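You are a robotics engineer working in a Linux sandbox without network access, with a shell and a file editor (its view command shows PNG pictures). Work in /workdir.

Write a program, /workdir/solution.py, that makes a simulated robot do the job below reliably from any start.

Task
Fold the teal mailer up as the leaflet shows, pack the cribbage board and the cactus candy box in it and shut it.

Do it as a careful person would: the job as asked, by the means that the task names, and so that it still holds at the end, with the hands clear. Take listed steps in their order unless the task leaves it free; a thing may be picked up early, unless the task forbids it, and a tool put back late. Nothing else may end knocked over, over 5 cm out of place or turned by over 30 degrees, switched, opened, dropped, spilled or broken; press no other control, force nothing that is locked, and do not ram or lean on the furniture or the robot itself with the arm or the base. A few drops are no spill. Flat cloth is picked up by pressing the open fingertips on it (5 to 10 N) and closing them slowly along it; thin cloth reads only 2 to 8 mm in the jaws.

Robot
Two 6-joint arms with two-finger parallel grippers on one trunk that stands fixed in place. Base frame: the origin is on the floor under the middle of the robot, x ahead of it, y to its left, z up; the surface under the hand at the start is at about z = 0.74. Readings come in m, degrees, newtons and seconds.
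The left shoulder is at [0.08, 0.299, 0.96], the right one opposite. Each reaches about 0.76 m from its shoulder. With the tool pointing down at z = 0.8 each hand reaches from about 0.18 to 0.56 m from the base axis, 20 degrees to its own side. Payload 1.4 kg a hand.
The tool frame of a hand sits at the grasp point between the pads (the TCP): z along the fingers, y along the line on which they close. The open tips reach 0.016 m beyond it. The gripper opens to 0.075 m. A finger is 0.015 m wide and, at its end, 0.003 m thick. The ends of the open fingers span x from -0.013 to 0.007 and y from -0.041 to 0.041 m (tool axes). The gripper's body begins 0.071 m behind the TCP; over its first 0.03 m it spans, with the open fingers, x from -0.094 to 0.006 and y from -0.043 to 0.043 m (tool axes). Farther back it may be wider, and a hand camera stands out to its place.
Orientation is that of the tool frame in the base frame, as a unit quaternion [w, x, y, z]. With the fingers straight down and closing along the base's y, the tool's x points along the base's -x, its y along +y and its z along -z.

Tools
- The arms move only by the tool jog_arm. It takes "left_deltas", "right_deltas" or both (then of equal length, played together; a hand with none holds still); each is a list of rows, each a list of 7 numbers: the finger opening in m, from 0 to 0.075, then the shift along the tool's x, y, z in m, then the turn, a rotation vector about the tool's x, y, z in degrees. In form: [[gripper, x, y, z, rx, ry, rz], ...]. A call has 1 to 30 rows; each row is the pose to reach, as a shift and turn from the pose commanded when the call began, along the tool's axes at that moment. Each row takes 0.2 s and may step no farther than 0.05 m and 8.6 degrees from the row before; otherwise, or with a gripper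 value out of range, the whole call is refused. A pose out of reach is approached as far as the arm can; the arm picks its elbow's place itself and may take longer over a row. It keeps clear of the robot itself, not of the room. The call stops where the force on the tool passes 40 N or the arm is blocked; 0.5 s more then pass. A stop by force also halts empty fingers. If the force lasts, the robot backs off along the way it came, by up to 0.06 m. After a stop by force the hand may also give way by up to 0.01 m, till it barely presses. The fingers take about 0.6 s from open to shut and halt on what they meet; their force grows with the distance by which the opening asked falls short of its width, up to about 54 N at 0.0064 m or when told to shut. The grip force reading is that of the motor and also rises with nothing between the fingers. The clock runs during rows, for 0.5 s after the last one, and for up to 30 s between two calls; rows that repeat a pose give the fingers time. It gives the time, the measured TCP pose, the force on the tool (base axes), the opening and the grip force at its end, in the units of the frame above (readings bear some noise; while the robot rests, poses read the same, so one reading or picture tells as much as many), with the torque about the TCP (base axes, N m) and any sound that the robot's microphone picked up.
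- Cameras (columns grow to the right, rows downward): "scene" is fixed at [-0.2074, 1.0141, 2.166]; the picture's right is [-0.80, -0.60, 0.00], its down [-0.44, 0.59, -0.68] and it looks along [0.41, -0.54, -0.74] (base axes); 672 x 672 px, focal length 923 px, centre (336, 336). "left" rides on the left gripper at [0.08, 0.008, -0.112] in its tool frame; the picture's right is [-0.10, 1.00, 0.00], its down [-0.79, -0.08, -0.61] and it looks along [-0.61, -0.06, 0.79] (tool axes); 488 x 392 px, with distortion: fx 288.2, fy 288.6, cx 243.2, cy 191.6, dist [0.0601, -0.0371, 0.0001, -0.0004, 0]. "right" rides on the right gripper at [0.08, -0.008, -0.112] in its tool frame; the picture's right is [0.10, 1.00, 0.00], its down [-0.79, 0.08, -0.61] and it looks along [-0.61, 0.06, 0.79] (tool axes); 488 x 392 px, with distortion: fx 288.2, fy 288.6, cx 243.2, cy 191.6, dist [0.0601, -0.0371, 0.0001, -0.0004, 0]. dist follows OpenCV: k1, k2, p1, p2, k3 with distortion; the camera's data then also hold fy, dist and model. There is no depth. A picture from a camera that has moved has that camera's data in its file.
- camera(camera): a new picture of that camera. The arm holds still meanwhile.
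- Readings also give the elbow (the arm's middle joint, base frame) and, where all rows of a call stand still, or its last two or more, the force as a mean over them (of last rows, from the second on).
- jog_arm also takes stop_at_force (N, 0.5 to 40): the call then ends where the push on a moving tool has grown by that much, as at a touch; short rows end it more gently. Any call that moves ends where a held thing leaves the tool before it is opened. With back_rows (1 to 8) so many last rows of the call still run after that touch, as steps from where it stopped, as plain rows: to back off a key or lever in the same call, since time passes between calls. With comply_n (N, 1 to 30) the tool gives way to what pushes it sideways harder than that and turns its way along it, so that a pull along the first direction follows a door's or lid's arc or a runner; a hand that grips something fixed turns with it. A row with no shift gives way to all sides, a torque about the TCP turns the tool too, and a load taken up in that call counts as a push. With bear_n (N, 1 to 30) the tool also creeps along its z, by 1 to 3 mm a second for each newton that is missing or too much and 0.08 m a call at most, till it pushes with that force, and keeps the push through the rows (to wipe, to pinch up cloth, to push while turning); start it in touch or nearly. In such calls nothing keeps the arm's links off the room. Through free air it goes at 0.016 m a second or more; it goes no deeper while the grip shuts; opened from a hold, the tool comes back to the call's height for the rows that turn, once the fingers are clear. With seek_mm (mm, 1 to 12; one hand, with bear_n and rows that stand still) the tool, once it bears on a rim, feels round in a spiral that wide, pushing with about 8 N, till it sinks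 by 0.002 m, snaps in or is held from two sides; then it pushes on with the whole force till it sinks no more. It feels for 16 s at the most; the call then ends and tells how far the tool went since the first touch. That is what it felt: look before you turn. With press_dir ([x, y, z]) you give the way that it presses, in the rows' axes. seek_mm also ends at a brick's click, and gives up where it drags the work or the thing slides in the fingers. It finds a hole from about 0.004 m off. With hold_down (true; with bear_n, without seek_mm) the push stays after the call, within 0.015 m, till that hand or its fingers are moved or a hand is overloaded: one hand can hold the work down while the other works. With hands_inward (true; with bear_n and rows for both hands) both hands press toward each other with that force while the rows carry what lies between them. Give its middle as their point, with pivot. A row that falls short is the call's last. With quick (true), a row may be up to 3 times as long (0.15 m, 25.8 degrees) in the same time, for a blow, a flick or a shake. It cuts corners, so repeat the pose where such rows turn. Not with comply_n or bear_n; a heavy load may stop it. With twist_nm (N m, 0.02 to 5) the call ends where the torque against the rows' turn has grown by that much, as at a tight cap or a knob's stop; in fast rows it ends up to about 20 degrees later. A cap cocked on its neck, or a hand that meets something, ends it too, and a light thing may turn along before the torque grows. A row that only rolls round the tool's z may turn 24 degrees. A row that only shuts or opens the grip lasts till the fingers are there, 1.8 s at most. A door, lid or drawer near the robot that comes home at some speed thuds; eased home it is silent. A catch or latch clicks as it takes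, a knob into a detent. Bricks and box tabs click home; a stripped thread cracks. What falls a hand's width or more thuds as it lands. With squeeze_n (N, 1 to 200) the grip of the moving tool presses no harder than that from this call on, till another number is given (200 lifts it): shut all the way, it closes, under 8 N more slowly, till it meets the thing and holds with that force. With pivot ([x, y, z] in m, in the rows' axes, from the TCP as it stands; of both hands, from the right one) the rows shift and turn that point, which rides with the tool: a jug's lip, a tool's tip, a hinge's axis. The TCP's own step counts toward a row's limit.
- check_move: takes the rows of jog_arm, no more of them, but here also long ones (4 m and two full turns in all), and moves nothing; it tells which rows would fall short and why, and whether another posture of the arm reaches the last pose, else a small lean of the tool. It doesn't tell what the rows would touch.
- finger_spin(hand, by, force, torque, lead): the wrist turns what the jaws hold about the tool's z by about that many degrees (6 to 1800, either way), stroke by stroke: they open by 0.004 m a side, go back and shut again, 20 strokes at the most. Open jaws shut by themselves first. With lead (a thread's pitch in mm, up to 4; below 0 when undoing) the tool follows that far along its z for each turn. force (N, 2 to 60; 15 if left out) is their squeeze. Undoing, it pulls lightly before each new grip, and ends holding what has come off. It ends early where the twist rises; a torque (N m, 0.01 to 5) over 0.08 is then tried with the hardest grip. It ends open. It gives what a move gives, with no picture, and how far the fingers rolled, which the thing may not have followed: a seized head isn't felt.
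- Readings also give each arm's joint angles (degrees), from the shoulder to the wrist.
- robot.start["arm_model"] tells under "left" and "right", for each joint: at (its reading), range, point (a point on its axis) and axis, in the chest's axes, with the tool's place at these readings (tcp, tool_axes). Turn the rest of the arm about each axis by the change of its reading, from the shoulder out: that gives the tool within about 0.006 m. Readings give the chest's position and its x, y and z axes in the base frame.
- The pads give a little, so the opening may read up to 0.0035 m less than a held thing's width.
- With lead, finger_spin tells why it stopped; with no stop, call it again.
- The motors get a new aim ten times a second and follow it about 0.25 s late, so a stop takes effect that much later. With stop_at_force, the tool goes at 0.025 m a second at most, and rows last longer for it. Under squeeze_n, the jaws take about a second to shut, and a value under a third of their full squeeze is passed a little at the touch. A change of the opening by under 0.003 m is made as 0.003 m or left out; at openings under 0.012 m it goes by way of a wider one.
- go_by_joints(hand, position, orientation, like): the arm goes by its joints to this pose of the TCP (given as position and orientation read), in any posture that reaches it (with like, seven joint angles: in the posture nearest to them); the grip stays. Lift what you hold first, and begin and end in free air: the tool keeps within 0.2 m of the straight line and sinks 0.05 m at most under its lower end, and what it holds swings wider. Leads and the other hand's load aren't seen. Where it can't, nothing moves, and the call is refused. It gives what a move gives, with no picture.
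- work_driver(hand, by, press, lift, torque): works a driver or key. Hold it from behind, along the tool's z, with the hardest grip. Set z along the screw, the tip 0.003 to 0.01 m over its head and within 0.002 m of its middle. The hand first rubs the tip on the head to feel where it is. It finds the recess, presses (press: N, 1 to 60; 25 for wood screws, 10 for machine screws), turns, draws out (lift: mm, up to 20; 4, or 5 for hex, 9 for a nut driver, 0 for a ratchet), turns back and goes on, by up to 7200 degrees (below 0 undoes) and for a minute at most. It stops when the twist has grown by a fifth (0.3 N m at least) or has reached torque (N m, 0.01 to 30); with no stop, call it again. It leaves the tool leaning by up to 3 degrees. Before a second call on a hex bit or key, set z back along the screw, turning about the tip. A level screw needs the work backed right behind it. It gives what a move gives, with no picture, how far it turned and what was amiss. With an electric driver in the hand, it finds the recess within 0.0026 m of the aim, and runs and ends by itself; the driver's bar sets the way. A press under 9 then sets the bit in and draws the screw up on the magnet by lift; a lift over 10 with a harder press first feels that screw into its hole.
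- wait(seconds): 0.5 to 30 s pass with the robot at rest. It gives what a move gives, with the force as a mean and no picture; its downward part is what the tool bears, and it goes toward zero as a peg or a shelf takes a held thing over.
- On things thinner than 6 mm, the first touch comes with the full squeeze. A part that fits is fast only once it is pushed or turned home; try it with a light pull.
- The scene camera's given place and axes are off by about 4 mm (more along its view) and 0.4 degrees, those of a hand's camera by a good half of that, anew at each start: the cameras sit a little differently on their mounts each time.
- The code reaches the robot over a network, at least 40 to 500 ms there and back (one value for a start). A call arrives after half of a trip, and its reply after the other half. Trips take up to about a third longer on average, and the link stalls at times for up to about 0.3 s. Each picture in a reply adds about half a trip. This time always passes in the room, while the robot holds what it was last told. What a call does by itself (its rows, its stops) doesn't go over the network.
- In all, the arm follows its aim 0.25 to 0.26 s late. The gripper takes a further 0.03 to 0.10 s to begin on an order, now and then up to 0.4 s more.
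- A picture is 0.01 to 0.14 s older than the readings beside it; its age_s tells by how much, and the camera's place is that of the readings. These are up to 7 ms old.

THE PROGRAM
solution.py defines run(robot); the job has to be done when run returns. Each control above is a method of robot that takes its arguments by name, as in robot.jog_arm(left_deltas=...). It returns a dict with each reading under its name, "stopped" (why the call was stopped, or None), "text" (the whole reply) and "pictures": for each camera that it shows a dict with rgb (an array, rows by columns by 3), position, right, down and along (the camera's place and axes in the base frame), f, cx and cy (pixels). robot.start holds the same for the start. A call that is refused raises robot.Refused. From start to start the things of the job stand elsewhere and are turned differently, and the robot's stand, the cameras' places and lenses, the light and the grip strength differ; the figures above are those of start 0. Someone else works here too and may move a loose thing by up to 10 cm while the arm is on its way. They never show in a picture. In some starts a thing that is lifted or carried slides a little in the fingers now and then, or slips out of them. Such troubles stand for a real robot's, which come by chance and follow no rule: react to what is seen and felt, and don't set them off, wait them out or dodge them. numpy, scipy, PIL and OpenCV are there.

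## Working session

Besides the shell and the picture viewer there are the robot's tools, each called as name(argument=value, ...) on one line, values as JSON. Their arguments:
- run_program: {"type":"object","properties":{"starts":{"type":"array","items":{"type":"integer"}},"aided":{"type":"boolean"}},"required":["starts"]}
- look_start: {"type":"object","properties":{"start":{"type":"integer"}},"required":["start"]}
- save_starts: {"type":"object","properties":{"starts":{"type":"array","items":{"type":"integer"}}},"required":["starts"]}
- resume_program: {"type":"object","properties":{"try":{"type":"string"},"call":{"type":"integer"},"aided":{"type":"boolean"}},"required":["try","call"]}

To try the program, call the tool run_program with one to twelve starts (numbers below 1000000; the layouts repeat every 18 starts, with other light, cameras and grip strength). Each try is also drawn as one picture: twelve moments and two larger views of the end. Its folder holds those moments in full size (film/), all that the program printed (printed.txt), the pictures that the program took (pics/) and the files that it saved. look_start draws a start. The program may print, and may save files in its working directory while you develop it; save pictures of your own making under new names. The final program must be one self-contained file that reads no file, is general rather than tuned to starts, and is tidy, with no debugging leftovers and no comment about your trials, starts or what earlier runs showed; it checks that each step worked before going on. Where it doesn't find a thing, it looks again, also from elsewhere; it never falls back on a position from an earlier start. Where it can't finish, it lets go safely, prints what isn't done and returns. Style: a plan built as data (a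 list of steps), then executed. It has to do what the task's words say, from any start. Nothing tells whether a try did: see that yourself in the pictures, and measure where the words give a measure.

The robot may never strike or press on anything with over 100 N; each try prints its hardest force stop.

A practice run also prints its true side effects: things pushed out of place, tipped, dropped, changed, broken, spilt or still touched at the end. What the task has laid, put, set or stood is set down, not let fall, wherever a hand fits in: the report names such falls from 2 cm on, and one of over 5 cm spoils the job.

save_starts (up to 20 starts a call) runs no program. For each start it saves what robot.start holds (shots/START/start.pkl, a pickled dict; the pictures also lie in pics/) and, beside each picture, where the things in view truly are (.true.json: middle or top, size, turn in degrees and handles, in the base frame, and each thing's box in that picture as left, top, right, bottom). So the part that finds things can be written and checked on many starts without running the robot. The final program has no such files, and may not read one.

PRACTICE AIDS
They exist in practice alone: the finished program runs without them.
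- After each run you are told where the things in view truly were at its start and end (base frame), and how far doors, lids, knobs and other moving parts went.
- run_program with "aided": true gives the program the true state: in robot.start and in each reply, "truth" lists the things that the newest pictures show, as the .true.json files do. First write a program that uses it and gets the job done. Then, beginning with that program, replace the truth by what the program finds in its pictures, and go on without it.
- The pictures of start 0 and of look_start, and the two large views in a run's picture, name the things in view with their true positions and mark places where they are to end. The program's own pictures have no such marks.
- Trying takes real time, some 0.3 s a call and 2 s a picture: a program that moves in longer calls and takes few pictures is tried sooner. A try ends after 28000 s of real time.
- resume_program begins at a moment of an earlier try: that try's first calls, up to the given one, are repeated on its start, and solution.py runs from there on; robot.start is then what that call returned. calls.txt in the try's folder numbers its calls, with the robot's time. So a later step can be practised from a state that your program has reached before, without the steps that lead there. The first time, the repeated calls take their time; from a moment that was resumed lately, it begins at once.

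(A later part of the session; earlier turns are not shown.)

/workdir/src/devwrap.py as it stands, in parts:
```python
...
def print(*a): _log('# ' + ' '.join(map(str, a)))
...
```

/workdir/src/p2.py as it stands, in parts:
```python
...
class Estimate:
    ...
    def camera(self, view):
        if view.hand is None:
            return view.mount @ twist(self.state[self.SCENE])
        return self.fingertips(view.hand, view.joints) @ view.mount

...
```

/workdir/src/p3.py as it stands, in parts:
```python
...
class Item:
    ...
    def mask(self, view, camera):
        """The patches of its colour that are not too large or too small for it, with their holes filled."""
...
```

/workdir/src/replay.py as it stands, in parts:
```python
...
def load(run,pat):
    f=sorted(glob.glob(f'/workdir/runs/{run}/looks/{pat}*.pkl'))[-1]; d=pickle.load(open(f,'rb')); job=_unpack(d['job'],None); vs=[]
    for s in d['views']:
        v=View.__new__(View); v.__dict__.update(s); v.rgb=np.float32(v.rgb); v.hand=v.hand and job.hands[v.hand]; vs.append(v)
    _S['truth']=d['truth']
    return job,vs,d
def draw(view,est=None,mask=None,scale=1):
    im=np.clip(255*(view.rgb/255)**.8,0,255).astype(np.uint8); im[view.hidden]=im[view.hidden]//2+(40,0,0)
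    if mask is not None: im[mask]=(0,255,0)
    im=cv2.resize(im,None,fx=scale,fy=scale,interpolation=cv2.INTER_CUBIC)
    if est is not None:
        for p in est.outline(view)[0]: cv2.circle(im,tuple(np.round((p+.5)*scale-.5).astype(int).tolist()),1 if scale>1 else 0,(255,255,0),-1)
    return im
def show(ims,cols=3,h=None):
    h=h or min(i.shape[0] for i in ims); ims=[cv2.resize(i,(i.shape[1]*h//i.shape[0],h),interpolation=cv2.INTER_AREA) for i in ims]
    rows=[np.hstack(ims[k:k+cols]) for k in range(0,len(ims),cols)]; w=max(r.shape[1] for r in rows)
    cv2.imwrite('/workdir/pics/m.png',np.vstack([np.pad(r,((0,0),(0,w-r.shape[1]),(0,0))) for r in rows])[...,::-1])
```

run_program(starts=[22,24,25,26,28,31,37,45], aided=true)

```text
start 22: the program ran to its end; ended at 1162 s after 949 calls; force stops 2, the hardest at 40 N; side effects: none; picture: runs/116_start22/film.png
truly, at the start (base frame, m): teal mailer middle [0.313, 0.138, 0.741], turned -118.0 degrees; cribbage board middle [0.38, 0.414, 0.748], turned -112.0 degrees; teal mailer inside top [0.317, 0.136, 0.743], turned -118.0 degrees; cactus candy box middle [0.4, -0.275, 0.749], turned 27.0 degrees; teal mailer right inner wall middle [0.224, -0.028, 0.741], turned to -0.0 degrees (shut 90.0, open 0.0); teal mailer right wall top middle [0.24, 0.002, 0.741], turned to -0.0 degrees (shut 90.0, open 0.0); teal mailer right outer wall middle [0.257, 0.033, 0.741], turned to -0.0 degrees (shut 90.0, open 0.0); teal mailer right back ear middle [0.334, 0.005, 0.741], turned to 0.0 degrees (shut 90.0, open 0.0); teal mailer right front ear middle [0.191, 0.082, 0.741], turned to -0.0 degrees (shut 90.0, open 0.0); teal mailer right lid wing middle [0.411, -0.028, 0.741], turned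 to 0.0 degrees (shut 90.0, open 0.0); teal mailer back wall middle [0.387, 0.099, 0.741], turned to -0.0 degrees (shut 90.0, open 0.0); teal mailer left front ear middle [0.293, 0.272, 0.741], turned to -0.0 degrees (shut 90.0, open 0.0); teal mailer left outer wall middle [0.37, 0.244, 0.741], turned to -0.0 degrees (shut 90.0, open 0.0); teal mailer left wall top middle [0.387, 0.275, 0.741], turned to -0.0 degrees (shut 90.0, open 0.0); teal mailer front wall middle [0.241, 0.178, 0.741], turned to 0.0 degrees (shut 90.0, open 0.0); teal mailer lid middle [0.458, 0.06, 0.741], turned to -0.0 degrees (shut 90.0, open 0.0)
truly, at the end (base frame, m): teal mailer left wall top middle [0.354, 0.134, 0.804], turned to 90.7 degrees (shut 90.0, open 0.0); teal mailer left outer wall middle [0.354, 0.137, 0.773], turned to 89.6 degrees (shut 90.0, open 0.0); teal mailer left lid wing middle [0.355, 0.126, 0.779], turned to 89.2 degrees (shut 90.0, open 0.0); teal mailer left inner wall middle [0.354, 0.13, 0.774], turned to 88.6 degrees (shut 90.0, open 0.0); teal mailer lid middle [0.352, 0.049, 0.802], turned to 91.3 degrees (shut 90.0, open 0.0); teal mailer front wall middle [0.3, 0.05, 0.773], turned to 89.2 degrees (shut 90.0, open 0.0); teal mailer tuck flap middle [0.303, 0.05, 0.772], turned to 88.2 degrees (shut 90.0, open 0.0); teal mailer right wall top middle [0.35, -0.037, 0.805], turned to 89.8 degrees (shut 90.0, open 0.0); teal mailer right outer wall middle [0.35, -0.04, 0.773], turned to 89.6 degrees (shut 90.0, open 0.0); teal mailer right inner wall middle [0.35, -0.033, 0.774], turned to 89.6 degrees (shut 90.0, open 0.0); teal mailer right lid wing middle [0.352, -0.028, 0.779], turned to 90.7 degrees (shut 90.0, open 0.0); teal mailer back wall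 middle [0.403, 0.048, 0.773], turned to 91.2 degrees (shut 90.0, open 0.0); mailer leaflet middle [0.613, -0.265, 0.873], turned -84.0 degrees
truly, parts that move: teal mailer right inner wall turns from 90 (shut) to 0 (open) degrees: -0 at the start, -0.2 to 102.6 on the way, 89.6 at the end; teal mailer right wall top turns from 90 (shut) to 0 (open) degrees: -0 at the start, -0.2 to 91 on the way, 89.8 at the end; teal mailer right outer wall turns from 90 (shut) to 0 (open) degrees: -0 at the start, -0.2 to 90.4 on the way, 89.6 at the end; teal mailer right back ear turns from 90 (shut) to 0 (open) degrees: 0 at the start, -6.6 to 150.3 on the way, 89.4 at the end; teal mailer right front ear turns from 90 (shut) to 0 (open) degrees: -0 at the start, -6 to 156.8 on the way, 89.5 at the end; teal mailer right lid wing turns from 90 (shut) to 0 (open) degrees: 0 at the start, 0 to 152.8 on the way, 90.7 at the end; teal mailer back wall turns from 90 (shut) to 0 (open) degrees: -0 at the start, -0.1 to 139.1 on the way, 91.2 at the end; teal mailer left front ear turns from 90 (shut) to 0 (open) degrees: -0 at the start, -6 to 149.6 on the way, 89.4 at the end
DONE
box[357 51 -92] err[5 2 -1] fr=89 ba=93 li=91 fl=88 lfe=90 lbe=90 lo=90 lt=87(91) li=91 lw=90 rfe=90 rbe=90 ro=90 rt=85(90) ri=91 rw=89

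start 24: the program ran to its end; ended at 977 s after 864 calls; force stops 0; side effects: none; picture: runs/116_start24/film.png
truly, at the start (base frame, m): teal mailer middle [0.421, 0.165, 0.741], turned -108.0 degrees; cribbage board middle [0.591, 0.437, 0.748], turned -14.0 degrees; teal mailer inside top [0.425, 0.164, 0.743], turned -108.0 degrees; cactus candy box middle [0.407, -0.287, 0.749], turned 177.0 degrees; teal mailer right inner wall middle [0.364, -0.014, 0.741], turned to -0.0 degrees (shut 90.0, open 0.0); teal mailer right wall top middle [0.374, 0.018, 0.741], turned to -0.0 degrees (shut 90.0, open 0.0); teal mailer right front ear middle [0.311, 0.088, 0.741], turned to -0.0 degrees (shut 90.0, open 0.0); teal mailer right outer wall middle [0.385, 0.051, 0.741], turned to -0.0 degrees (shut 90.0, open 0.0); teal mailer right back ear middle [0.466, 0.038, 0.741], turned to 0.0 degrees (shut 90.0, open 0.0); teal mailer front wall middle [0.343, 0.191, 0.741], turned to 0.0 degrees (shut 90.0, open 0.0); teal mailer left front ear middle [0.376, 0.293, 0.741], turned to -0.0 degrees (shut 90.0, open 0.0); teal mailer right lid wing middle [0.548, 0.02, 0.741], turned to 0.0 degrees (shut 90.0, open 0.0); teal mailer left inner wall middle [0.479, 0.345, 0.741], turned to -0.0 degrees (shut 90.0, open 0.0); teal mailer back wall middle [0.501, 0.14, 0.741], turned to -0.0 degrees (shut 90.0, open 0.0); teal mailer left wall top middle [0.468, 0.313, 0.741], turned to -0.0 degrees (shut 90.0, open 0.0); teal mailer left outer wall middle [0.458, 0.28, 0.741], turned to -0.0 degrees (shut 90.0, open 0.0)
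truly, at the end (base frame, m): teal mailer left wall top middle [0.372, 0.125, 0.805], turned to 88.7 degrees (shut 90.0, open 0.0); teal mailer left outer wall middle [0.373, 0.128, 0.773], turned to 89.6 degrees (shut 90.0, open 0.0); teal mailer left lid wing middle [0.373, 0.117, 0.779], turned to 90.1 degrees (shut 90.0, open 0.0); teal mailer right wall top middle [0.362, -0.045, 0.805], turned to 89.4 degrees (shut 90.0, open 0.0); teal mailer lid middle [0.367, 0.04, 0.802], turned to 91.4 degrees (shut 90.0, open 0.0); teal mailer front wall middle [0.315, 0.043, 0.773], turned to 89.2 degrees (shut 90.0, open 0.0); teal mailer tuck flap middle [0.318, 0.043, 0.772], turned to 88.2 degrees (shut 90.0, open 0.0); teal mailer right outer wall middle [0.361, -0.048, 0.773], turned to 89.6 degrees (shut 90.0, open 0.0); teal mailer right inner wall middle [0.362, -0.041, 0.774], turned to 89.9 degrees (shut 90.0, open 0.0); teal mailer right lid wing middle [0.364, -0.037, 0.779], turned to 89.9 degrees (shut 90.0, open 0.0); teal mailer back wall middle [0.418, 0.037, 0.773], turned to 91.2 degrees (shut 90.0, open 0.0); mailer leaflet middle [0.645, -0.3, 0.873], turned -84.0 degrees
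truly, parts that move: teal mailer right inner wall turns from 90 (shut) to 0 (open) degrees: -0 at the start, -0.1 to 109.7 on the way, 89.9 at the end; teal mailer right wall top turns from 90 (shut) to 0 (open) degrees: -0 at the start, -0 to 91 on the way, 89.4 at the end; teal mailer right front ear turns from 90 (shut) to 0 (open) degrees: -0 at the start, -5.9 to 150.4 on the way, 89.4 at the end; teal mailer right outer wall turns from 90 (shut) to 0 (open) degrees: -0 at the start, -0.6 to 90.4 on the way, 89.6 at the end; teal mailer right back ear turns from 90 (shut) to 0 (open) degrees: 0 at the start, -4.4 to 149.7 on the way, 89.5 at the end; teal mailer front wall turns from 90 (shut) to 0 (open) degrees: 0 at the start, 0 to 138.9 on the way, 89.2 at the end; teal mailer left front ear turns from 90 (shut) to 0 (open) degrees: -0 at the start, -5.9 to 154.9 on the way, 89.4 at the end; teal mailer right lid wing turns from 90 (shut) to 0 (open) degrees: 0 at the start, 0 to 151.8 on the way, 89.9 at the end
DONE
box[364 45 -93] err[-3 5 1] fr=89 ba=93 li=91 fl=88 lfe=90 lbe=90 lo=89 lt=87 li=91 lw=89 rfe=90 rbe=90 ro=90 rt=85(89) ri=91 rw=89

start 25: the program ran to its end; ended at 1059 s after 965 calls; force stops 1, the hardest at 40 N; side effects: none; picture: runs/116_start25/film.png
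truly, at the start (base frame, m): teal mailer middle [0.396, 0.101, 0.741], turned -64.0 degrees; cribbage board middle [0.625, 0.331, 0.748], turned -161.0 degrees; teal mailer inside top [0.399, 0.103, 0.743], turned -64.0 degrees; cactus candy box middle [0.344, -0.185, 0.749], turned 25.0 degrees; teal mailer left inner wall middle [0.313, 0.271, 0.741], turned to -0.0 degrees (shut 90.0, open 0.0); teal mailer left wall top middle [0.328, 0.241, 0.741], turned to -0.0 degrees (shut 90.0, open 0.0); teal mailer left outer wall middle [0.343, 0.209, 0.741], turned to -0.0 degrees (shut 90.0, open 0.0); teal mailer left back ear middle [0.422, 0.234, 0.741], turned to 0.0 degrees (shut 90.0, open 0.0); teal mailer left front ear middle [0.276, 0.163, 0.741], turned to -0.0 degrees (shut 90.0, open 0.0); mailer leaflet middle [0.68, -0.229, 0.873], turned -85.0 degrees
truly, at the end (base frame, m): teal mailer left wall top middle [0.368, 0.137, 0.805], turned to 90.3 degrees (shut 90.0, open 0.0); teal mailer left outer wall middle [0.368, 0.14, 0.773], turned to 89.6 degrees (shut 90.0, open 0.0); teal mailer left lid wing middle [0.369, 0.129, 0.779], turned to 89.0 degrees (shut 90.0, open 0.0); teal mailer left inner wall middle [0.368, 0.133, 0.774], turned to 89.0 degrees (shut 90.0, open 0.0); teal mailer lid middle [0.367, 0.052, 0.802], turned to 91.3 degrees (shut 90.0, open 0.0); teal mailer front wall middle [0.315, 0.052, 0.773], turned to 89.2 degrees (shut 90.0, open 0.0); teal mailer tuck flap middle [0.318, 0.052, 0.772], turned to 88.3 degrees (shut 90.0, open 0.0); teal mailer right wall top middle [0.365, -0.034, 0.805], turned to 89.9 degrees (shut 90.0, open 0.0); teal mailer right outer wall middle [0.365, -0.037, 0.773], turned to 89.6 degrees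 (shut 90.0, open 0.0); teal mailer right inner wall middle [0.365, -0.03, 0.774], turned to 89.4 degrees (shut 90.0, open 0.0); teal mailer back wall middle [0.418, 0.051, 0.773], turned to 91.2 degrees (shut 90.0, open 0.0); teal mailer right lid wing middle [0.367, -0.025, 0.779], turned to 91.2 degrees (shut 90.0, open 0.0); mailer leaflet middle [0.68, -0.229, 0.873], turned -85.0 degrees
truly, parts that move: teal mailer left inner wall turns from 90 (shut) to 0 (open) degrees: -0 at the start, -0 to 109.9 on the way, 89 at the end; teal mailer left wall top turns from 90 (shut) to 0 (open) degrees: -0 at the start, -0 to 99.2 on the way, 90.3 at the end; teal mailer left outer wall turns from 90 (shut) to 0 (open) degrees: -0 at the start, -0 to 90.4 on the way, 89.6 at the end; teal mailer left back ear turns from 90 (shut) to 0 (open) degrees: 0 at the start, -7.3 to 148.6 on the way, 89.5 at the end; teal mailer left front ear turns from 90 (shut) to 0 (open) degrees: -0 at the start, -6.2 to 153 on the way, 89.5 at the end; teal mailer left lid wing turns from 90 (shut) to 0 (open) degrees: 0 at the start, -1 to 149.7 on the way, 89 at the end; teal mailer back wall turns from 90 (shut) to 0 (open) degrees: -0 at the start, -0.1 to 138.7 on the way, 91.2 at the end; teal mailer front wall turns from 90 (shut) to 0 (open) degrees: 0 at the start, 0 to 139.1 on the way, 89.2 at the end
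DONE
box[362 52 -90] err[-5 0 1] fr=90 ba=92 li=92 fl=88 lfe=90 lbe=90 lo=90 lt=88(90) li=91 lw=86(89) rfe=90 rbe=90 ro=90 rt=86(90) ri=91 rw=92

start 26: the program ran to its end; ended at 1123 s after 841 calls; force stops 0; side effects: none; picture: runs/116_start26/film.png
truly, at the start (base frame, m): teal mailer middle [0.292, 0.074, 0.741], turned -88.0 degrees; cribbage board middle [0.526, 0.346, 0.748], turned -117.0 degrees; teal mailer inside top [0.296, 0.074, 0.743], turned -88.0 degrees; cactus candy box middle [0.349, -0.303, 0.749], turned 143.0 degrees; teal mailer right outer wall middle [0.297, -0.046, 0.741], turned to -0.0 degrees (shut 90.0, open 0.0); teal mailer right wall top middle [0.298, -0.081, 0.741], turned to -0.0 degrees (shut 90.0, open 0.0); teal mailer right front ear middle [0.215, -0.037, 0.741], turned to -0.0 degrees (shut 90.0, open 0.0); teal mailer right inner wall middle [0.3, -0.115, 0.741], turned to -0.0 degrees (shut 90.0, open 0.0); teal mailer right back ear middle [0.378, -0.03, 0.741], turned to 0.0 degrees (shut 90.0, open 0.0); teal mailer front wall middle [0.21, 0.071, 0.741], turned to 0.0 degrees (shut 90.0, open 0.0); teal mailer back wall middle [0.376, 0.077, 0.741], turned to -0.0 degrees (shut 90.0, open 0.0); teal mailer right lid wing middle [0.461, -0.02, 0.741], turned to 0.0 degrees (shut 90.0, open 0.0); teal mailer lid middle [0.457, 0.08, 0.741], turned to -0.0 degrees (shut 90.0, open 0.0); teal mailer left front ear middle [0.207, 0.178, 0.741], turned to -0.0 degrees (shut 90.0, open 0.0); teal mailer left outer wall middle [0.288, 0.194, 0.741], turned to -0.0 degrees (shut 90.0, open 0.0); teal mailer left back ear middle [0.37, 0.184, 0.741], turned to 0.0 degrees (shut 90.0, open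 0.0)
truly, at the end (base frame, m): teal mailer left wall top middle [0.363, 0.134, 0.805], turned to 89.7 degrees (shut 90.0, open 0.0); teal mailer left outer wall middle [0.363, 0.138, 0.773], turned to 89.6 degrees (shut 90.0, open 0.0); teal mailer left inner wall middle [0.363, 0.13, 0.774], turned to 89.7 degrees (shut 90.0, open 0.0); teal mailer left lid wing middle [0.364, 0.125, 0.779], turned to 92.0 degrees (shut 90.0, open 0.0); mailer leaflet middle [0.572, -0.36, 0.873], turned -95.0 degrees; teal mailer lid middle [0.362, 0.049, 0.802], turned to 91.4 degrees (shut 90.0, open 0.0); teal mailer front wall middle [0.31, 0.049, 0.773], turned to 89.2 degrees (shut 90.0, open 0.0); teal mailer tuck flap middle [0.313, 0.049, 0.772], turned to 88.2 degrees (shut 90.0, open 0.0); teal mailer right wall top middle [0.362, -0.036, 0.805], turned to 90.0 degrees (shut 90.0, open 0.0); teal mailer right outer wall middle [0.362, -0.04, 0.773], turned to 89.6 degrees (shut 90.0, open 0.0); teal mailer right inner wall middle [0.362, -0.032, 0.774], turned to 89.4 degrees (shut 90.0, open 0.0); teal mailer right lid wing middle [0.363, -0.027, 0.779], turned to 91.8 degrees (shut 90.0, open 0.0); teal mailer back wall middle [0.413, 0.049, 0.773], turned to 91.2 degrees (shut 90.0, open 0.0)
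truly, parts that move: teal mailer right outer wall turns from 90 (shut) to 0 (open) degrees: -0 at the start, -1.1 to 90.4 on the way, 89.6 at the end; teal mailer right wall top turns from 90 (shut) to 0 (open) degrees: -0 at the start, -0.2 to 91.5 on the way, 90 at the end; teal mailer right front ear turns from 90 (shut) to 0 (open) degrees: -0 at the start, -5.1 to 158 on the way, 89.4 at the end; teal mailer right inner wall turns from 90 (shut) to 0 (open) degrees: -0 at the start, -0.1 to 111.2 on the way, 89.4 at the end; teal mailer right back ear turns from 90 (shut) to 0 (open) degrees: 0 at the start, -4.5 to 148.7 on the way, 89.4 at the end; teal mailer front wall turns from 90 (shut) to 0 (open) degrees: 0 at the start, 0 to 138.4 on the way, 89.2 at the end; teal mailer back wall turns from 90 (shut) to 0 (open) degrees: -0 at the start, -0 to 137.8 on the way, 91.2 at the end; teal mailer right lid wing turns from 90 (shut) to 0 (open) degrees: 0 at the start, 0 to 154.7 on the way, 91.8 at the end
DONE
box[363 50 -91] err[1 1 -1] fr=88 ba=93 li=90 fl=87 lfe=90 lbe=90 lo=90 lt=87(90) li=91 lw=93 rfe=90 rbe=90 ro=90 rt=86(90) ri=91 rw=89(92)

start 28: the program ran to its end; ended at 1053 s after 997 calls; force stops 1, the hardest at 40 N; side effects: none; picture: runs/116_start28/film.png
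truly, at the start (base frame, m): teal mailer middle [0.47, 0.033, 0.741], turned 47.0 degrees; cribbage board middle [0.316, 0.357, 0.748], turned -155.0 degrees; teal mailer inside top [0.467, 0.036, 0.743], turned 47.0 degrees; cactus candy box middle [0.323, -0.207, 0.749], turned 82.0 degrees; teal mailer left inner wall middle [0.342, -0.105, 0.741], turned to -0.0 degrees (shut 90.0, open 0.0); teal mailer left wall top middle [0.365, -0.08, 0.741], turned to -0.0 degrees (shut 90.0, open 0.0); teal mailer left back ear middle [0.337, 0.01, 0.741], turned to 0.0 degrees (shut 90.0, open 0.0); teal mailer left outer wall middle [0.388, -0.055, 0.741], turned to -0.0 degrees (shut 90.0, open 0.0); teal mailer left lid wing middle [0.281, 0.071, 0.741], turned to 0.0 degrees (shut 90.0, open 0.0); teal mailer left front ear middle [0.457, -0.101, 0.741], turned to -0.0 degrees (shut 90.0, open 0.0); teal mailer back wall middle [0.408, 0.09, 0.741], turned to -0.0 degrees (shut 90.0, open 0.0); teal mailer lid middle [0.349, 0.145, 0.741], turned to -0.0 degrees (shut 90.0, open 0.0); teal mailer front wall middle [0.53, -0.023, 0.741], turned to 0.0 degrees (shut 90.0, open 0.0); teal mailer tuck flap middle [0.291, 0.198, 0.741], turned to -0.0 degrees (shut 90.0, open 0.0); teal mailer right back ear middle [0.482, 0.168, 0.741], turned to 0.0 degrees (shut 90.0, open 0.0); teal mailer right lid wing middle [0.417, 0.218, 0.741], turned to 0.0 degrees (shut 90.0, open 0.0)
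truly, at the end (base frame, m): teal mailer left wall top middle [0.375, 0.133, 0.805], turned to 89.0 degrees (shut 90.0, open 0.0); teal mailer left outer wall middle [0.376, 0.136, 0.773], turned to 89.6 degrees (shut 90.0, open 0.0); teal mailer left lid wing middle [0.376, 0.125, 0.779], turned to 89.4 degrees (shut 90.0, open 0.0); teal mailer lid middle [0.371, 0.048, 0.802], turned to 91.5 degrees (shut 90.0, open 0.0); teal mailer front wall middle [0.318, 0.051, 0.773], turned to 89.2 degrees (shut 90.0, open 0.0); teal mailer tuck flap middle [0.321, 0.051, 0.772], turned to 88.1 degrees (shut 90.0, open 0.0); mailer leaflet middle [0.589, -0.37, 0.873], turned -79.0 degrees; teal mailer right wall top middle [0.365, -0.037, 0.805], turned to 80.2 degrees (shut 90.0, open 0.0); teal mailer back wall middle [0.421, 0.045, 0.773], turned to 91.2 degrees (shut 90.0, open 0.0); teal mailer right outer wall middle [0.365, -0.04, 0.773], turned to 89.6 degrees (shut 90.0, open 0.0); teal mailer right inner wall middle [0.366, -0.033, 0.775], turned to 99.1 degrees (shut 90.0, open 0.0); teal mailer right lid wing middle [0.368, -0.024, 0.78], turned to 102.1 degrees (shut 90.0, open 0.0)
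truly, parts that move: teal mailer left inner wall turns from 90 (shut) to 0 (open) degrees: -0 at the start, -0.1 to 111.2 on the way, 90.4 at the end; teal mailer left wall top turns from 90 (shut) to 0 (open) degrees: -0 at the start, -0.1 to 99.4 on the way, 89 at the end; teal mailer left back ear turns from 90 (shut) to 0 (open) degrees: 0 at the start, -6.4 to 152.7 on the way, 89.5 at the end; teal mailer left outer wall turns from 90 (shut) to 0 (open) degrees: -0 at the start, -0 to 90.4 on the way, 89.6 at the end; teal mailer left lid wing turns from 90 (shut) to 0 (open) degrees: 0 at the start, -0.4 to 151.5 on the way, 89.4 at the end; teal mailer left front ear turns from 90 (shut) to 0 (open) degrees: -0 at the start, -3.4 to 158.1 on the way, 89.4 at the end; teal mailer back wall turns from 90 (shut) to 0 (open) degrees: -0 at the start, -0.1 to 139.4 on the way, 91.2 at the end; teal mailer lid turns from 90 (shut) to 0 (open) degrees: -0 at the start, -3.7 to 91.5 on the way, 91.5 at the end
DONE
box[375 50 -94] err[5 2 -1] fr=89 ba=92 li=91 fl=88 lfe=90 lbe=90 lo=90 lt=86(89) li=91 lw=83(89) rfe=90 rbe=90 ro=90 rt=87(80) ri=91(99) rw=103

start 31: the program ran to its end; ended at 1380 s after 1187 calls; force stops 0; side effects: none; picture: runs/116_start31/film.png
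truly, at the start (base frame, m): teal mailer middle [0.426, -0.079, 0.741], turned -61.0 degrees; cribbage board middle [0.692, 0.246, 0.748], turned -132.0 degrees; teal mailer inside top [0.43, -0.077, 0.743], turned -61.0 degrees; cactus candy box middle [0.417, -0.363, 0.749], turned 53.0 degrees; teal mailer right front ear middle [0.407, -0.213, 0.741], turned to -0.0 degrees (shut 90.0, open 0.0); teal mailer front wall middle [0.354, -0.119, 0.741], turned to 0.0 degrees (shut 90.0, open 0.0); teal mailer right outer wall middle [0.484, -0.184, 0.741], turned to -0.0 degrees (shut 90.0, open 0.0); teal mailer right wall top middle [0.501, -0.215, 0.741], turned to -0.0 degrees (shut 90.0, open 0.0); teal mailer left front ear middle [0.303, -0.025, 0.741], turned to -0.0 degrees (shut 90.0, open 0.0); teal mailer right inner wall middle [0.518, -0.245, 0.741], turned to -0.0 degrees (shut 90.0, open 0.0); teal mailer right back ear middle [0.55, -0.134, 0.741], turned to 0.0 degrees (shut 90.0, open 0.0); teal mailer back wall middle [0.499, -0.039, 0.741], turned to -0.0 degrees (shut 90.0, open 0.0); teal mailer left outer wall middle [0.368, 0.026, 0.741], turned to -0.0 degrees (shut 90.0, open 0.0); teal mailer left wall top middle [0.351, 0.056, 0.741], turned to -0.0 degrees (shut 90.0, open 0.0); teal mailer left back ear middle [0.445, 0.054, 0.741], turned to 0.0 degrees (shut 90.0, open 0.0); teal mailer left inner wall middle [0.335, 0.086, 0.741], turned to -0.0 degrees (shut 90.0, open 0.0)
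truly, at the end (base frame, m): teal mailer left wall top middle [0.376, 0.142, 0.804], turned to 90.6 degrees (shut 90.0, open 0.0); teal mailer left outer wall middle [0.376, 0.145, 0.773], turned to 89.6 degrees (shut 90.0, open 0.0); teal mailer left inner wall middle [0.375, 0.138, 0.774], turned to 88.7 degrees (shut 90.0, open 0.0); teal mailer left lid wing middle [0.377, 0.133, 0.779], turned to 90.8 degrees (shut 90.0, open 0.0); teal mailer lid middle [0.373, 0.056, 0.802], turned to 91.4 degrees (shut 90.0, open 0.0); teal mailer front wall middle [0.321, 0.058, 0.773], turned to 89.2 degrees (shut 90.0, open 0.0); teal mailer tuck flap middle [0.324, 0.058, 0.772], turned to 88.2 degrees (shut 90.0, open 0.0); teal mailer right wall top middle [0.371, -0.029, 0.805], turned to 84.0 degrees (shut 90.0, open 0.0); teal mailer back wall middle [0.424, 0.055, 0.773], turned to 91.2 degrees (shut 90.0, open 0.0); teal mailer right outer wall middle [0.371, -0.032, 0.773], turned to 89.6 degrees (shut 90.0, open 0.0); teal mailer right inner wall middle [0.371, -0.025, 0.775], turned to 95.3 degrees (shut 90.0, open 0.0); teal mailer right lid wing middle [0.373, -0.02, 0.779], turned to 91.6 degrees (shut 90.0, open 0.0); mailer leaflet middle [0.669, -0.336, 0.873], turned -92.0 degrees
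truly, parts that move: teal mailer right front ear turns from 90 (shut) to 0 (open) degrees: -0 at the start, -4.4 to 157.1 on the way, 89.4 at the end; teal mailer front wall turns from 90 (shut) to 0 (open) degrees: 0 at the start, 0 to 138 on the way, 89.2 at the end; teal mailer right outer wall turns from 90 (shut) to 0 (open) degrees: -0 at the start, -0.9 to 90.4 on the way, 89.6 at the end; teal mailer right wall top turns from 90 (shut) to 0 (open) degrees: -0 at the start, -0.1 to 90 on the way, 84 at the end; teal mailer left front ear turns from 90 (shut) to 0 (open) degrees: -0 at the start, -4.4 to 151.7 on the way, 89.4 at the end; teal mailer right inner wall turns from 90 (shut) to 0 (open) degrees: -0 at the start, -0.1 to 110.3 on the way, 95.3 at the end; teal mailer right back ear turns from 90 (shut) to 0 (open) degrees: 0 at the start, -4.5 to 151.3 on the way, 89.5 at the end; teal mailer back wall turns from 90 (shut) to 0 (open) degrees: -0 at the start, -0 to 137.8 on the way, 91.2 at the end
DONE
box[367 59 -91] err[-6 3 1] fr=89 ba=93 li=90 fl=86 lfe=90 lbe=90 lo=90 lt=87(91) li=91 lw=92 rfe=90 rbe=90 ro=90 rt=86 ri=91(95) rw=93

start 37: the program ran to its end; ended at 1114 s after 917 calls; force stops 0; side effects: none; picture: runs/116_start37/film.png
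truly, at the start (base frame, m): teal mailer middle [0.398, -0.004, 0.741], turned -119.0 degrees; cribbage board middle [0.611, 0.167, 0.748], turned 176.0 degrees; teal mailer inside top [0.401, -0.006, 0.743], turned -119.0 degrees; cactus candy box middle [0.41, -0.442, 0.749], turned 29.0 degrees; teal mailer right inner wall middle [0.306, -0.17, 0.741], turned to -0.0 degrees (shut 90.0, open 0.0); teal mailer right wall top middle [0.323, -0.14, 0.741], turned to -0.0 degrees (shut 90.0, open 0.0); teal mailer right outer wall middle [0.34, -0.109, 0.741], turned to -0.0 degrees (shut 90.0, open 0.0); teal mailer right back ear middle [0.417, -0.138, 0.741], turned to 0.0 degrees (shut 90.0, open 0.0); teal mailer right front ear middle [0.274, -0.059, 0.741], turned to -0.0 degrees (shut 90.0, open 0.0); teal mailer right lid wing middle [0.493, -0.172, 0.741], turned to 0.0 degrees (shut 90.0, open 0.0); teal mailer back wall middle [0.471, -0.045, 0.741], turned to -0.0 degrees (shut 90.0, open 0.0); teal mailer lid middle [0.542, -0.084, 0.741], turned to -0.0 degrees (shut 90.0, open 0.0); teal mailer front wall middle [0.325, 0.036, 0.741], turned to 0.0 degrees (shut 90.0, open 0.0); teal mailer tuck flap middle [0.61, -0.122, 0.741], turned to -0.0 degrees (shut 90.0, open 0.0); teal mailer left front ear middle [0.379, 0.129, 0.741], turned to -0.0 degrees (shut 90.0, open 0.0); teal mailer left back ear middle [0.521, 0.05, 0.741], turned to 0.0 degrees (shut 90.0, open 0.0)
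truly, at the end (base frame, m): teal mailer left wall top middle [0.368, 0.127, 0.804], turned to 94.3 degrees (shut 90.0, open 0.0); teal mailer left outer wall middle [0.368, 0.131, 0.773], turned to 89.6 degrees (shut 90.0, open 0.0); teal mailer left lid wing middle [0.369, 0.119, 0.779], turned to 89.0 degrees (shut 90.0, open 0.0); teal mailer left inner wall middle [0.367, 0.124, 0.773], turned to 85.0 degrees (shut 90.0, open 0.0); teal mailer lid middle [0.366, 0.042, 0.802], turned to 91.4 degrees (shut 90.0, open 0.0); teal mailer front wall middle [0.314, 0.043, 0.773], turned to 89.2 degrees (shut 90.0, open 0.0); teal mailer tuck flap middle [0.317, 0.043, 0.772], turned to 88.2 degrees (shut 90.0, open 0.0); teal mailer right wall top middle [0.364, -0.043, 0.805], turned to 84.7 degrees (shut 90.0, open 0.0); teal mailer right outer wall middle [0.364, -0.046, 0.773], turned to 89.6 degrees (shut 90.0, open 0.0); teal mailer right inner wall middle [0.364, -0.039, 0.774], turned to 94.6 degrees (shut 90.0, open 0.0); teal mailer right lid wing middle [0.365, -0.035, 0.779], turned to 90.5 degrees (shut 90.0, open 0.0); teal mailer back wall middle [0.416, 0.041, 0.773], turned to 91.2 degrees (shut 90.0, open 0.0); mailer leaflet middle [0.694, -0.424, 0.873], turned -83.0 degrees
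truly, parts that move: teal mailer right inner wall turns from 90 (shut) to 0 (open) degrees: -0 at the start, -0.1 to 109.6 on the way, 94.6 at the end; teal mailer right wall top turns from 90 (shut) to 0 (open) degrees: -0 at the start, -0.1 to 90.4 on the way, 84.7 at the end; teal mailer right outer wall turns from 90 (shut) to 0 (open) degrees: -0 at the start, -0.1 to 90.4 on the way, 89.6 at the end; teal mailer right back ear turns from 90 (shut) to 0 (open) degrees: 0 at the start, -6.2 to 145.9 on the way, 89.4 at the end; teal mailer right front ear turns from 90 (shut) to 0 (open) degrees: -0 at the start, -4.2 to 152.9 on the way, 89.4 at the end; teal mailer right lid wing turns from 90 (shut) to 0 (open) degrees: 0 at the start, 0 to 152.6 on the way, 90.5 at the end; teal mailer back wall turns from 90 (shut) to 0 (open) degrees: -0 at the start, -0 to 138.8 on the way, 91.2 at the end; teal mailer lid turns from 90 (shut) to 0 (open) degrees: -0 at the start, -4 to 91.5 on the way, 91.4 at the end
DONE
box[368 52 -92] err[2 10 -1] fr=90 ba=92 li=91 fl=86(88) lfe=90 lbe=90 lo=90 lt=87(94) li=91(85) lw=85(89) rfe=90 rbe=90 ro=90 rt=86 ri=91(95) rw=91

start 45: the program ran to its end; ended at 566 s after 511 calls; force stops 0; side effects: none; picture: runs/116_start45/film.png
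truly, at the start (base frame, m): teal mailer middle [0.457, -0.052, 0.742], turned -71.0 degrees; cribbage board middle [0.681, 0.124, 0.748], turned -23.0 degrees; teal mailer inside top [0.46, -0.051, 0.743], turned -71.0 degrees; cactus candy box middle [0.466, -0.387, 0.749], turned 4.0 degrees; teal mailer right front ear middle [0.416, -0.18, 0.742], turned to -0.0 degrees (shut 90.0, open 0.0); teal mailer front wall middle [0.379, -0.079, 0.742], turned to 0.0 degrees (shut 90.0, open 0.0); teal mailer right outer wall middle [0.497, -0.165, 0.742], turned to -0.0 degrees (shut 90.0, open 0.0); teal mailer right wall top middle [0.508, -0.198, 0.742], turned to -0.0 degrees (shut 90.0, open 0.0); teal mailer right inner wall middle [0.519, -0.23, 0.742], turned to -0.0 degrees (shut 90.0, open 0.0); teal mailer left front ear middle [0.344, 0.022, 0.742], turned to -0.0 degrees (shut 90.0, open 0.0); teal mailer right back ear middle [0.569, -0.126, 0.741], turned to 0.0 degrees (shut 90.0, open 0.0); teal mailer left inner wall middle [0.394, 0.126, 0.742], turned to 0.0 degrees (shut 90.0, open 0.0); teal mailer back wall middle [0.535, -0.024, 0.741], turned to 0.0 degrees (shut 90.0, open 0.0); teal mailer left outer wall middle [0.417, 0.061, 0.742], turned to -0.0 degrees (shut 90.0, open 0.0); teal mailer left wall top middle [0.405, 0.094, 0.742], turned to 0.0 degrees (shut 90.0, open 0.0); mailer leaflet middle [0.668, -0.452, 0.873], turned -90.0 degrees
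truly, at the end (base frame, m): teal mailer middle [0.457, -0.052, 0.742], turned -71.0 degrees; cribbage board middle [0.681, 0.124, 0.748], turned -23.0 degrees; teal mailer inside top [0.46, -0.051, 0.743], turned -71.0 degrees; cactus candy box middle [0.466, -0.387, 0.749], turned 4.0 degrees; teal mailer right front ear middle [0.416, -0.18, 0.742], turned to -0.0 degrees (shut 90.0, open 0.0); teal mailer left inner wall middle [0.394, 0.126, 0.742], turned to 0.0 degrees (shut 90.0, open 0.0); teal mailer right inner wall middle [0.519, -0.23, 0.742], turned to -0.0 degrees (shut 90.0, open 0.0); teal mailer right wall top middle [0.508, -0.198, 0.742], turned to -0.0 degrees (shut 90.0, open 0.0); teal mailer left wall top middle [0.405, 0.094, 0.742], turned to 0.0 degrees (shut 90.0, open 0.0); teal mailer front wall middle [0.379, -0.079, 0.742], turned to 0.0 degrees (shut 90.0, open 0.0); teal mailer right outer wall middle [0.497, -0.165, 0.742], turned to -0.0 degrees (shut 90.0, open 0.0); teal mailer left outer wall middle [0.417, 0.061, 0.742], turned to -0.0 degrees (shut 90.0, open 0.0); teal mailer left front ear middle [0.344, 0.022, 0.742], turned to -0.0 degrees (shut 90.0, open 0.0); teal mailer left back ear middle [0.498, 0.077, 0.741], turned to 0.0 degrees (shut 90.0, open 0.0); teal mailer right back ear middle [0.569, -0.126, 0.741], turned to 0.0 degrees (shut 90.0, open 0.0); teal mailer left lid wing middle [0.578, 0.097, 0.742], turned to -0.0 degrees (shut 90.0, open 0.0)
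truly, parts that move: teal mailer right front ear turns from 90 (shut) to 0 (open) degrees: -0 at the start, -0 to -0 on the way, -0 at the end; teal mailer front wall turns from 90 (shut) to 0 (open) degrees: 0 at the start, 0 to 0 on the way, 0 at the end; teal mailer right outer wall turns from 90 (shut) to 0 (open) degrees: -0 at the start, -0 to -0 on the way, -0 at the end; teal mailer right wall top turns from 90 (shut) to 0 (open) degrees: -0 at the start, -0 to -0 on the way, -0 at the end; teal mailer right inner wall turns from 90 (shut) to 0 (open) degrees: -0 at the start, -0 to -0 on the way, -0 at the end; teal mailer left front ear turns from 90 (shut) to 0 (open) degrees: -0 at the start, -0 to -0 on the way, -0 at the end; teal mailer right back ear turns from 90 (shut) to 0 (open) degrees: 0 at the start, 0 to 0 on the way, 0 at the end; teal mailer left inner wall turns from 90 (shut) to 0 (open) degrees: 0 at the start, 0 to 0 on the way, 0 at the end
not done: put the cribbage board aside
box[451 -52 -70] err[-6 -0 1]
```

```bash
cd /workdir; ./sm 116 | sed 's/a move was stopped: stopped in//g'; grep -v "^#\|look_around\|LOOK" runs/116_start45/log.txt | sed -E 's/:[0-9]+ \|/ |/' | cut -c1-140 | head -36
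```

```text
116_start22 t=1162 real=1001 cpu=123 fmai0 pcba17 sbip39 +62 lfw81 +116 +138 +160 [!168  row 2 (left hand): the force on the too] +183 rfw211 [!219  row 2 (left hand): the force on the too] +234 mfwsu262 rbw287 mbwsu328 fRbe353 fRfe390 rRsw416 <click478> pRt489 fLbe503 fLfe552 rLsw578 pLt632 <click655> pcb662 [!679  row 5 (left hand): the held thing left ] [r!688 the cribbage board is not in the hand] pcba699 pcb721 +752 b768 fLw785 fRw820 btf869 sl909 E949
116_start24 t=977 real=897 cpu=121 fmai0 pcba17 +39 sbip61 +84 lfw103 +138 +160 +182 rfw204 mfwsu226 rbw251 mbwsu292 fRbe317 fRfe354 rRsw380 b436 pRt461 <click470> fLbe477 fLfe526 rLsw552 b585 <click597> pLt610 pcb638 +669 fLw700 fRw735 btf784 sl824 E864
116_start25 t=1059 real=906 cpu=121 fmai0 pcba17 +39 sbip61 lfw84 [!105  row 1 (left hand): the force on the too] +120 +153 +175 +199 rfw221 mfwsu243 rbw268 mbwsu309 fRbe334 fRfe371 rRsw397 <click461> pRt470 fLbe484 fLfe533 rLsw559 <click600> pLt611 pcb639 +670 [!683  row 14 (right hand): the held thing lef] [r!694 the candy box is not in the hand] pcba709 [!722  row 5 (right hand): the held thing left] [r!733 the candy box is not in the hand] +748 pcb770 fLw801 fRw836 btf885 sl925 E965
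116_start26 t=1123 real=992 cpu=139 fmai0 pcba17 +39 sbip61 lfw84 +119 +141 +165 rfw187 mfwsu209 rbw234 mbwsu275 fRbe300 fRfe337 rRsw363 b419 pRt444 <click453> fLbe460 fLfe509 rLsw535 b568 <click578> pLt587 pcb615 +646 fLw677 fRw712 btf761 sl801 E841
116_start28 t=1053 real=962 cpu=143 fmai0 pcba17 +39 sbip61 [!79  row 10 (left hand): the force on the to] b98 +98 +117 lfw136 +171 +198 +220 +244 rfw266 mfwsu288 rbw313 mbwsu354 fRbe379 fRfe416 rRsw442 pRt521 <click530> fLbe537 fLfe586 rLsw612 <click665> pLt678 pcb706 [!722 the cribbage board is not in the hand] +737 +768 fLw799 [!814 the arm would meet the robot's body] +829 fRw864 b881 btf915 sl955 E997
116_start31 t=1380 real=1130 cpu=131 fmai0 pcba17 +39 sbip61 +84 lfw103 +138 +160 +182 +204 +226 +248 +270 +292 +314 +336 +358 +380 sbip402 lfw423 +453 +477 +499 rfw521 mfwsu543 rbw568 mbwsu609 fRbe634 fRfe671 rRsw697 pRt776 <click785> fLbe792 fLfe841 rLsw867 <click918> pLt931 b957 pcb961 +992 fLw1023 fRw1058 btf1107 sl1147 E1187
116_start37 t=1114 real=941 cpu=117 fmai0 pcba17 sbip39 b62 +62 lfw81 sbip116 lfw137 +172 +199 +221 +247 rfw269 mfwsu291 rbw316 mbwsu357 fRbe382 fRfe419 rRsw445 pRt522 <click531> fLbe538 fLfe587 rLsw613 <click646> pLt663 pcb691 +722 fLw753 fRw788 btf837 sl877 E917
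116_start45 t=566 real=372 cpu=74 fmai0 pcba17 +78 [!109 the cribbage board is not where it seemed to be] +124 [!187 the cribbage board is not to be seen] +198 [!257 the cribbage board is not to be seen] +268 [!322 the cribbage board is not to be seen] +333 [!380 the cribbage board is not to be seen] +391 [!436 the cribbage board is not to be seen] +447 [!492 the cribbage board is not to be seen] E511
== find the mailer and the items | call 0 t=0 real=0 cpu=1 chk=0 | box[0 0 0] err[-457 52 71] 
    CHECK1 {'stopped': 'None', 'text': 'every row is in reach', 'every row is in reach': '', 'truth': "[{'name': 'teal mailer', 'centre': [0
  17 ITEM cribb 9v [736 -552 162] err[55 -676 5]
  17 ITEM candy 9v [459 -390 5] err[-7 -3 1]
== put the cribbage board aside | call 17 t=17 real=24 cpu=6 chk=1 | box[450 -53 -70] err[-7 -1 1] 
  19 approach |r[499 30 81] e[-2 5 8] F[-2 -0 -0] g75.0/0 
  20 ITEM cribb 1v NOT FOUND err[-681 -124 23]
  23 ITEM cribb 3v [673 -341 181] err[-8 -465 24]
  25 approach |r[306 14 61] e[-0 -3 -6] F[1 1 -1] g75.0/0 
  26 ITEM cribb 1v NOT FOUND err[-681 -124 23]
  29 ITEM cribb 3v NOT FOUND err[-681 -124 23]
  36 ITEM cribb 3v NOT FOUND err[-681 -124 23]
  43 ITEM cribb 6v [637 -456 98] err[-44 -580 -59]
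  45 approach |r[366 -17 65] e[-1 -2 -1] F[1 0 0] g75.0/0 
  46 ITEM cribb 1v [628 -487 98] err[-53 -611 -59]
  48 approach |r[393 -29 72] e[0 0 -1] F[-0 -0 -1] g75.0/0 
  49 ITEM cribb 1v [635 -510 88] err[-46 -634 -69]
  51 pull_in |r[458 29 41] e[0 0 6] F[-2 -2 1] 
  53 pull_in |r[454 20 6] e[-4 -9 -14] F[-1 -1 6] 
  55 pull_in |r[378 -110 8] e[-5 -8 -13] F[2 4 3] 
  57 pull_in |r[378 -108 10] e[-6 -7 -10] F[0 1 -0] 
  59 pull_in |r[375 -110 70] e[-3 -2 -0] F[1 1 -0] 
  62 ITEM cribb 3v NOT FOUND err[-681 -124 23]
  71 ITEM cribb 3v NOT FOUND err[-681 -124 23]
  78 ITEM cribb 6v [670 -486 6] err[-11 -610 29]
== put the cribbage board aside | call 78 t=81 real=67 cpu=11 chk=4 | box[450 -53 -70] err[-7 -1 1] 
  80 approach |r[431 -24 70] e[-0 -1 -3] F[-0 -1 1] g75.0/0 
  81 ITEM cribb 1v NOT FOUND err[-681 -124 23]
  84 ITEM cribb 3v NOT FOUND err[-681 -124 23]
  93 ITEM cribb 3v NOT FOUND err[-681 -124 23]
  100 ITEM cribb 6v [642 -506 63] err[-39 -630 86]
  102 approach |r[459 -42 72] e[1 -1 -0] F[-2 0 0] g75.0/0 
  103 ITEM cribb 1v [701 -474 14] err[20 -598 37]
  105 approach |r[431 3 67] e[-2 -1 -0] F[-1 -2 1] g75.0/0 
  106 ITEM cribb 1v [653 -494 99] err[-28 -618 -58]
  108 approach |r[406 -8 71] e[-1 0 -2] F[1 1 -0] g75.0/0 
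```

```bash
cd /workdir && cat > /tmp/a.py <<'E'
exec(open('/workdir/src/replay.py').read())
ims=[]
job,views,d=load('116_start45','017_itemr'); item=job.items['cribbage board']; print(job.room.__dict__)
for v in views:
    c=job.estimate.camera(v); m=item.mask(v,c); im=draw(v,mask=m); im[~v.table]//=2; print(m.sum(),v.tint)
    ims.append(im)
show(ims,3,392)
E
python3 /tmp/a.py
```

```text
{'front': np.int64(220), 'left': 580, 'right': -580, 'stand': array([550., 140.]), 'berth': 0}
0 0.4861111
0 0.4814815
218 0.47368422
0 0.49367088
339 0.47368422
0 0.4861111
0 0.48314607
2347 0.4691358
0 0.4861111
```

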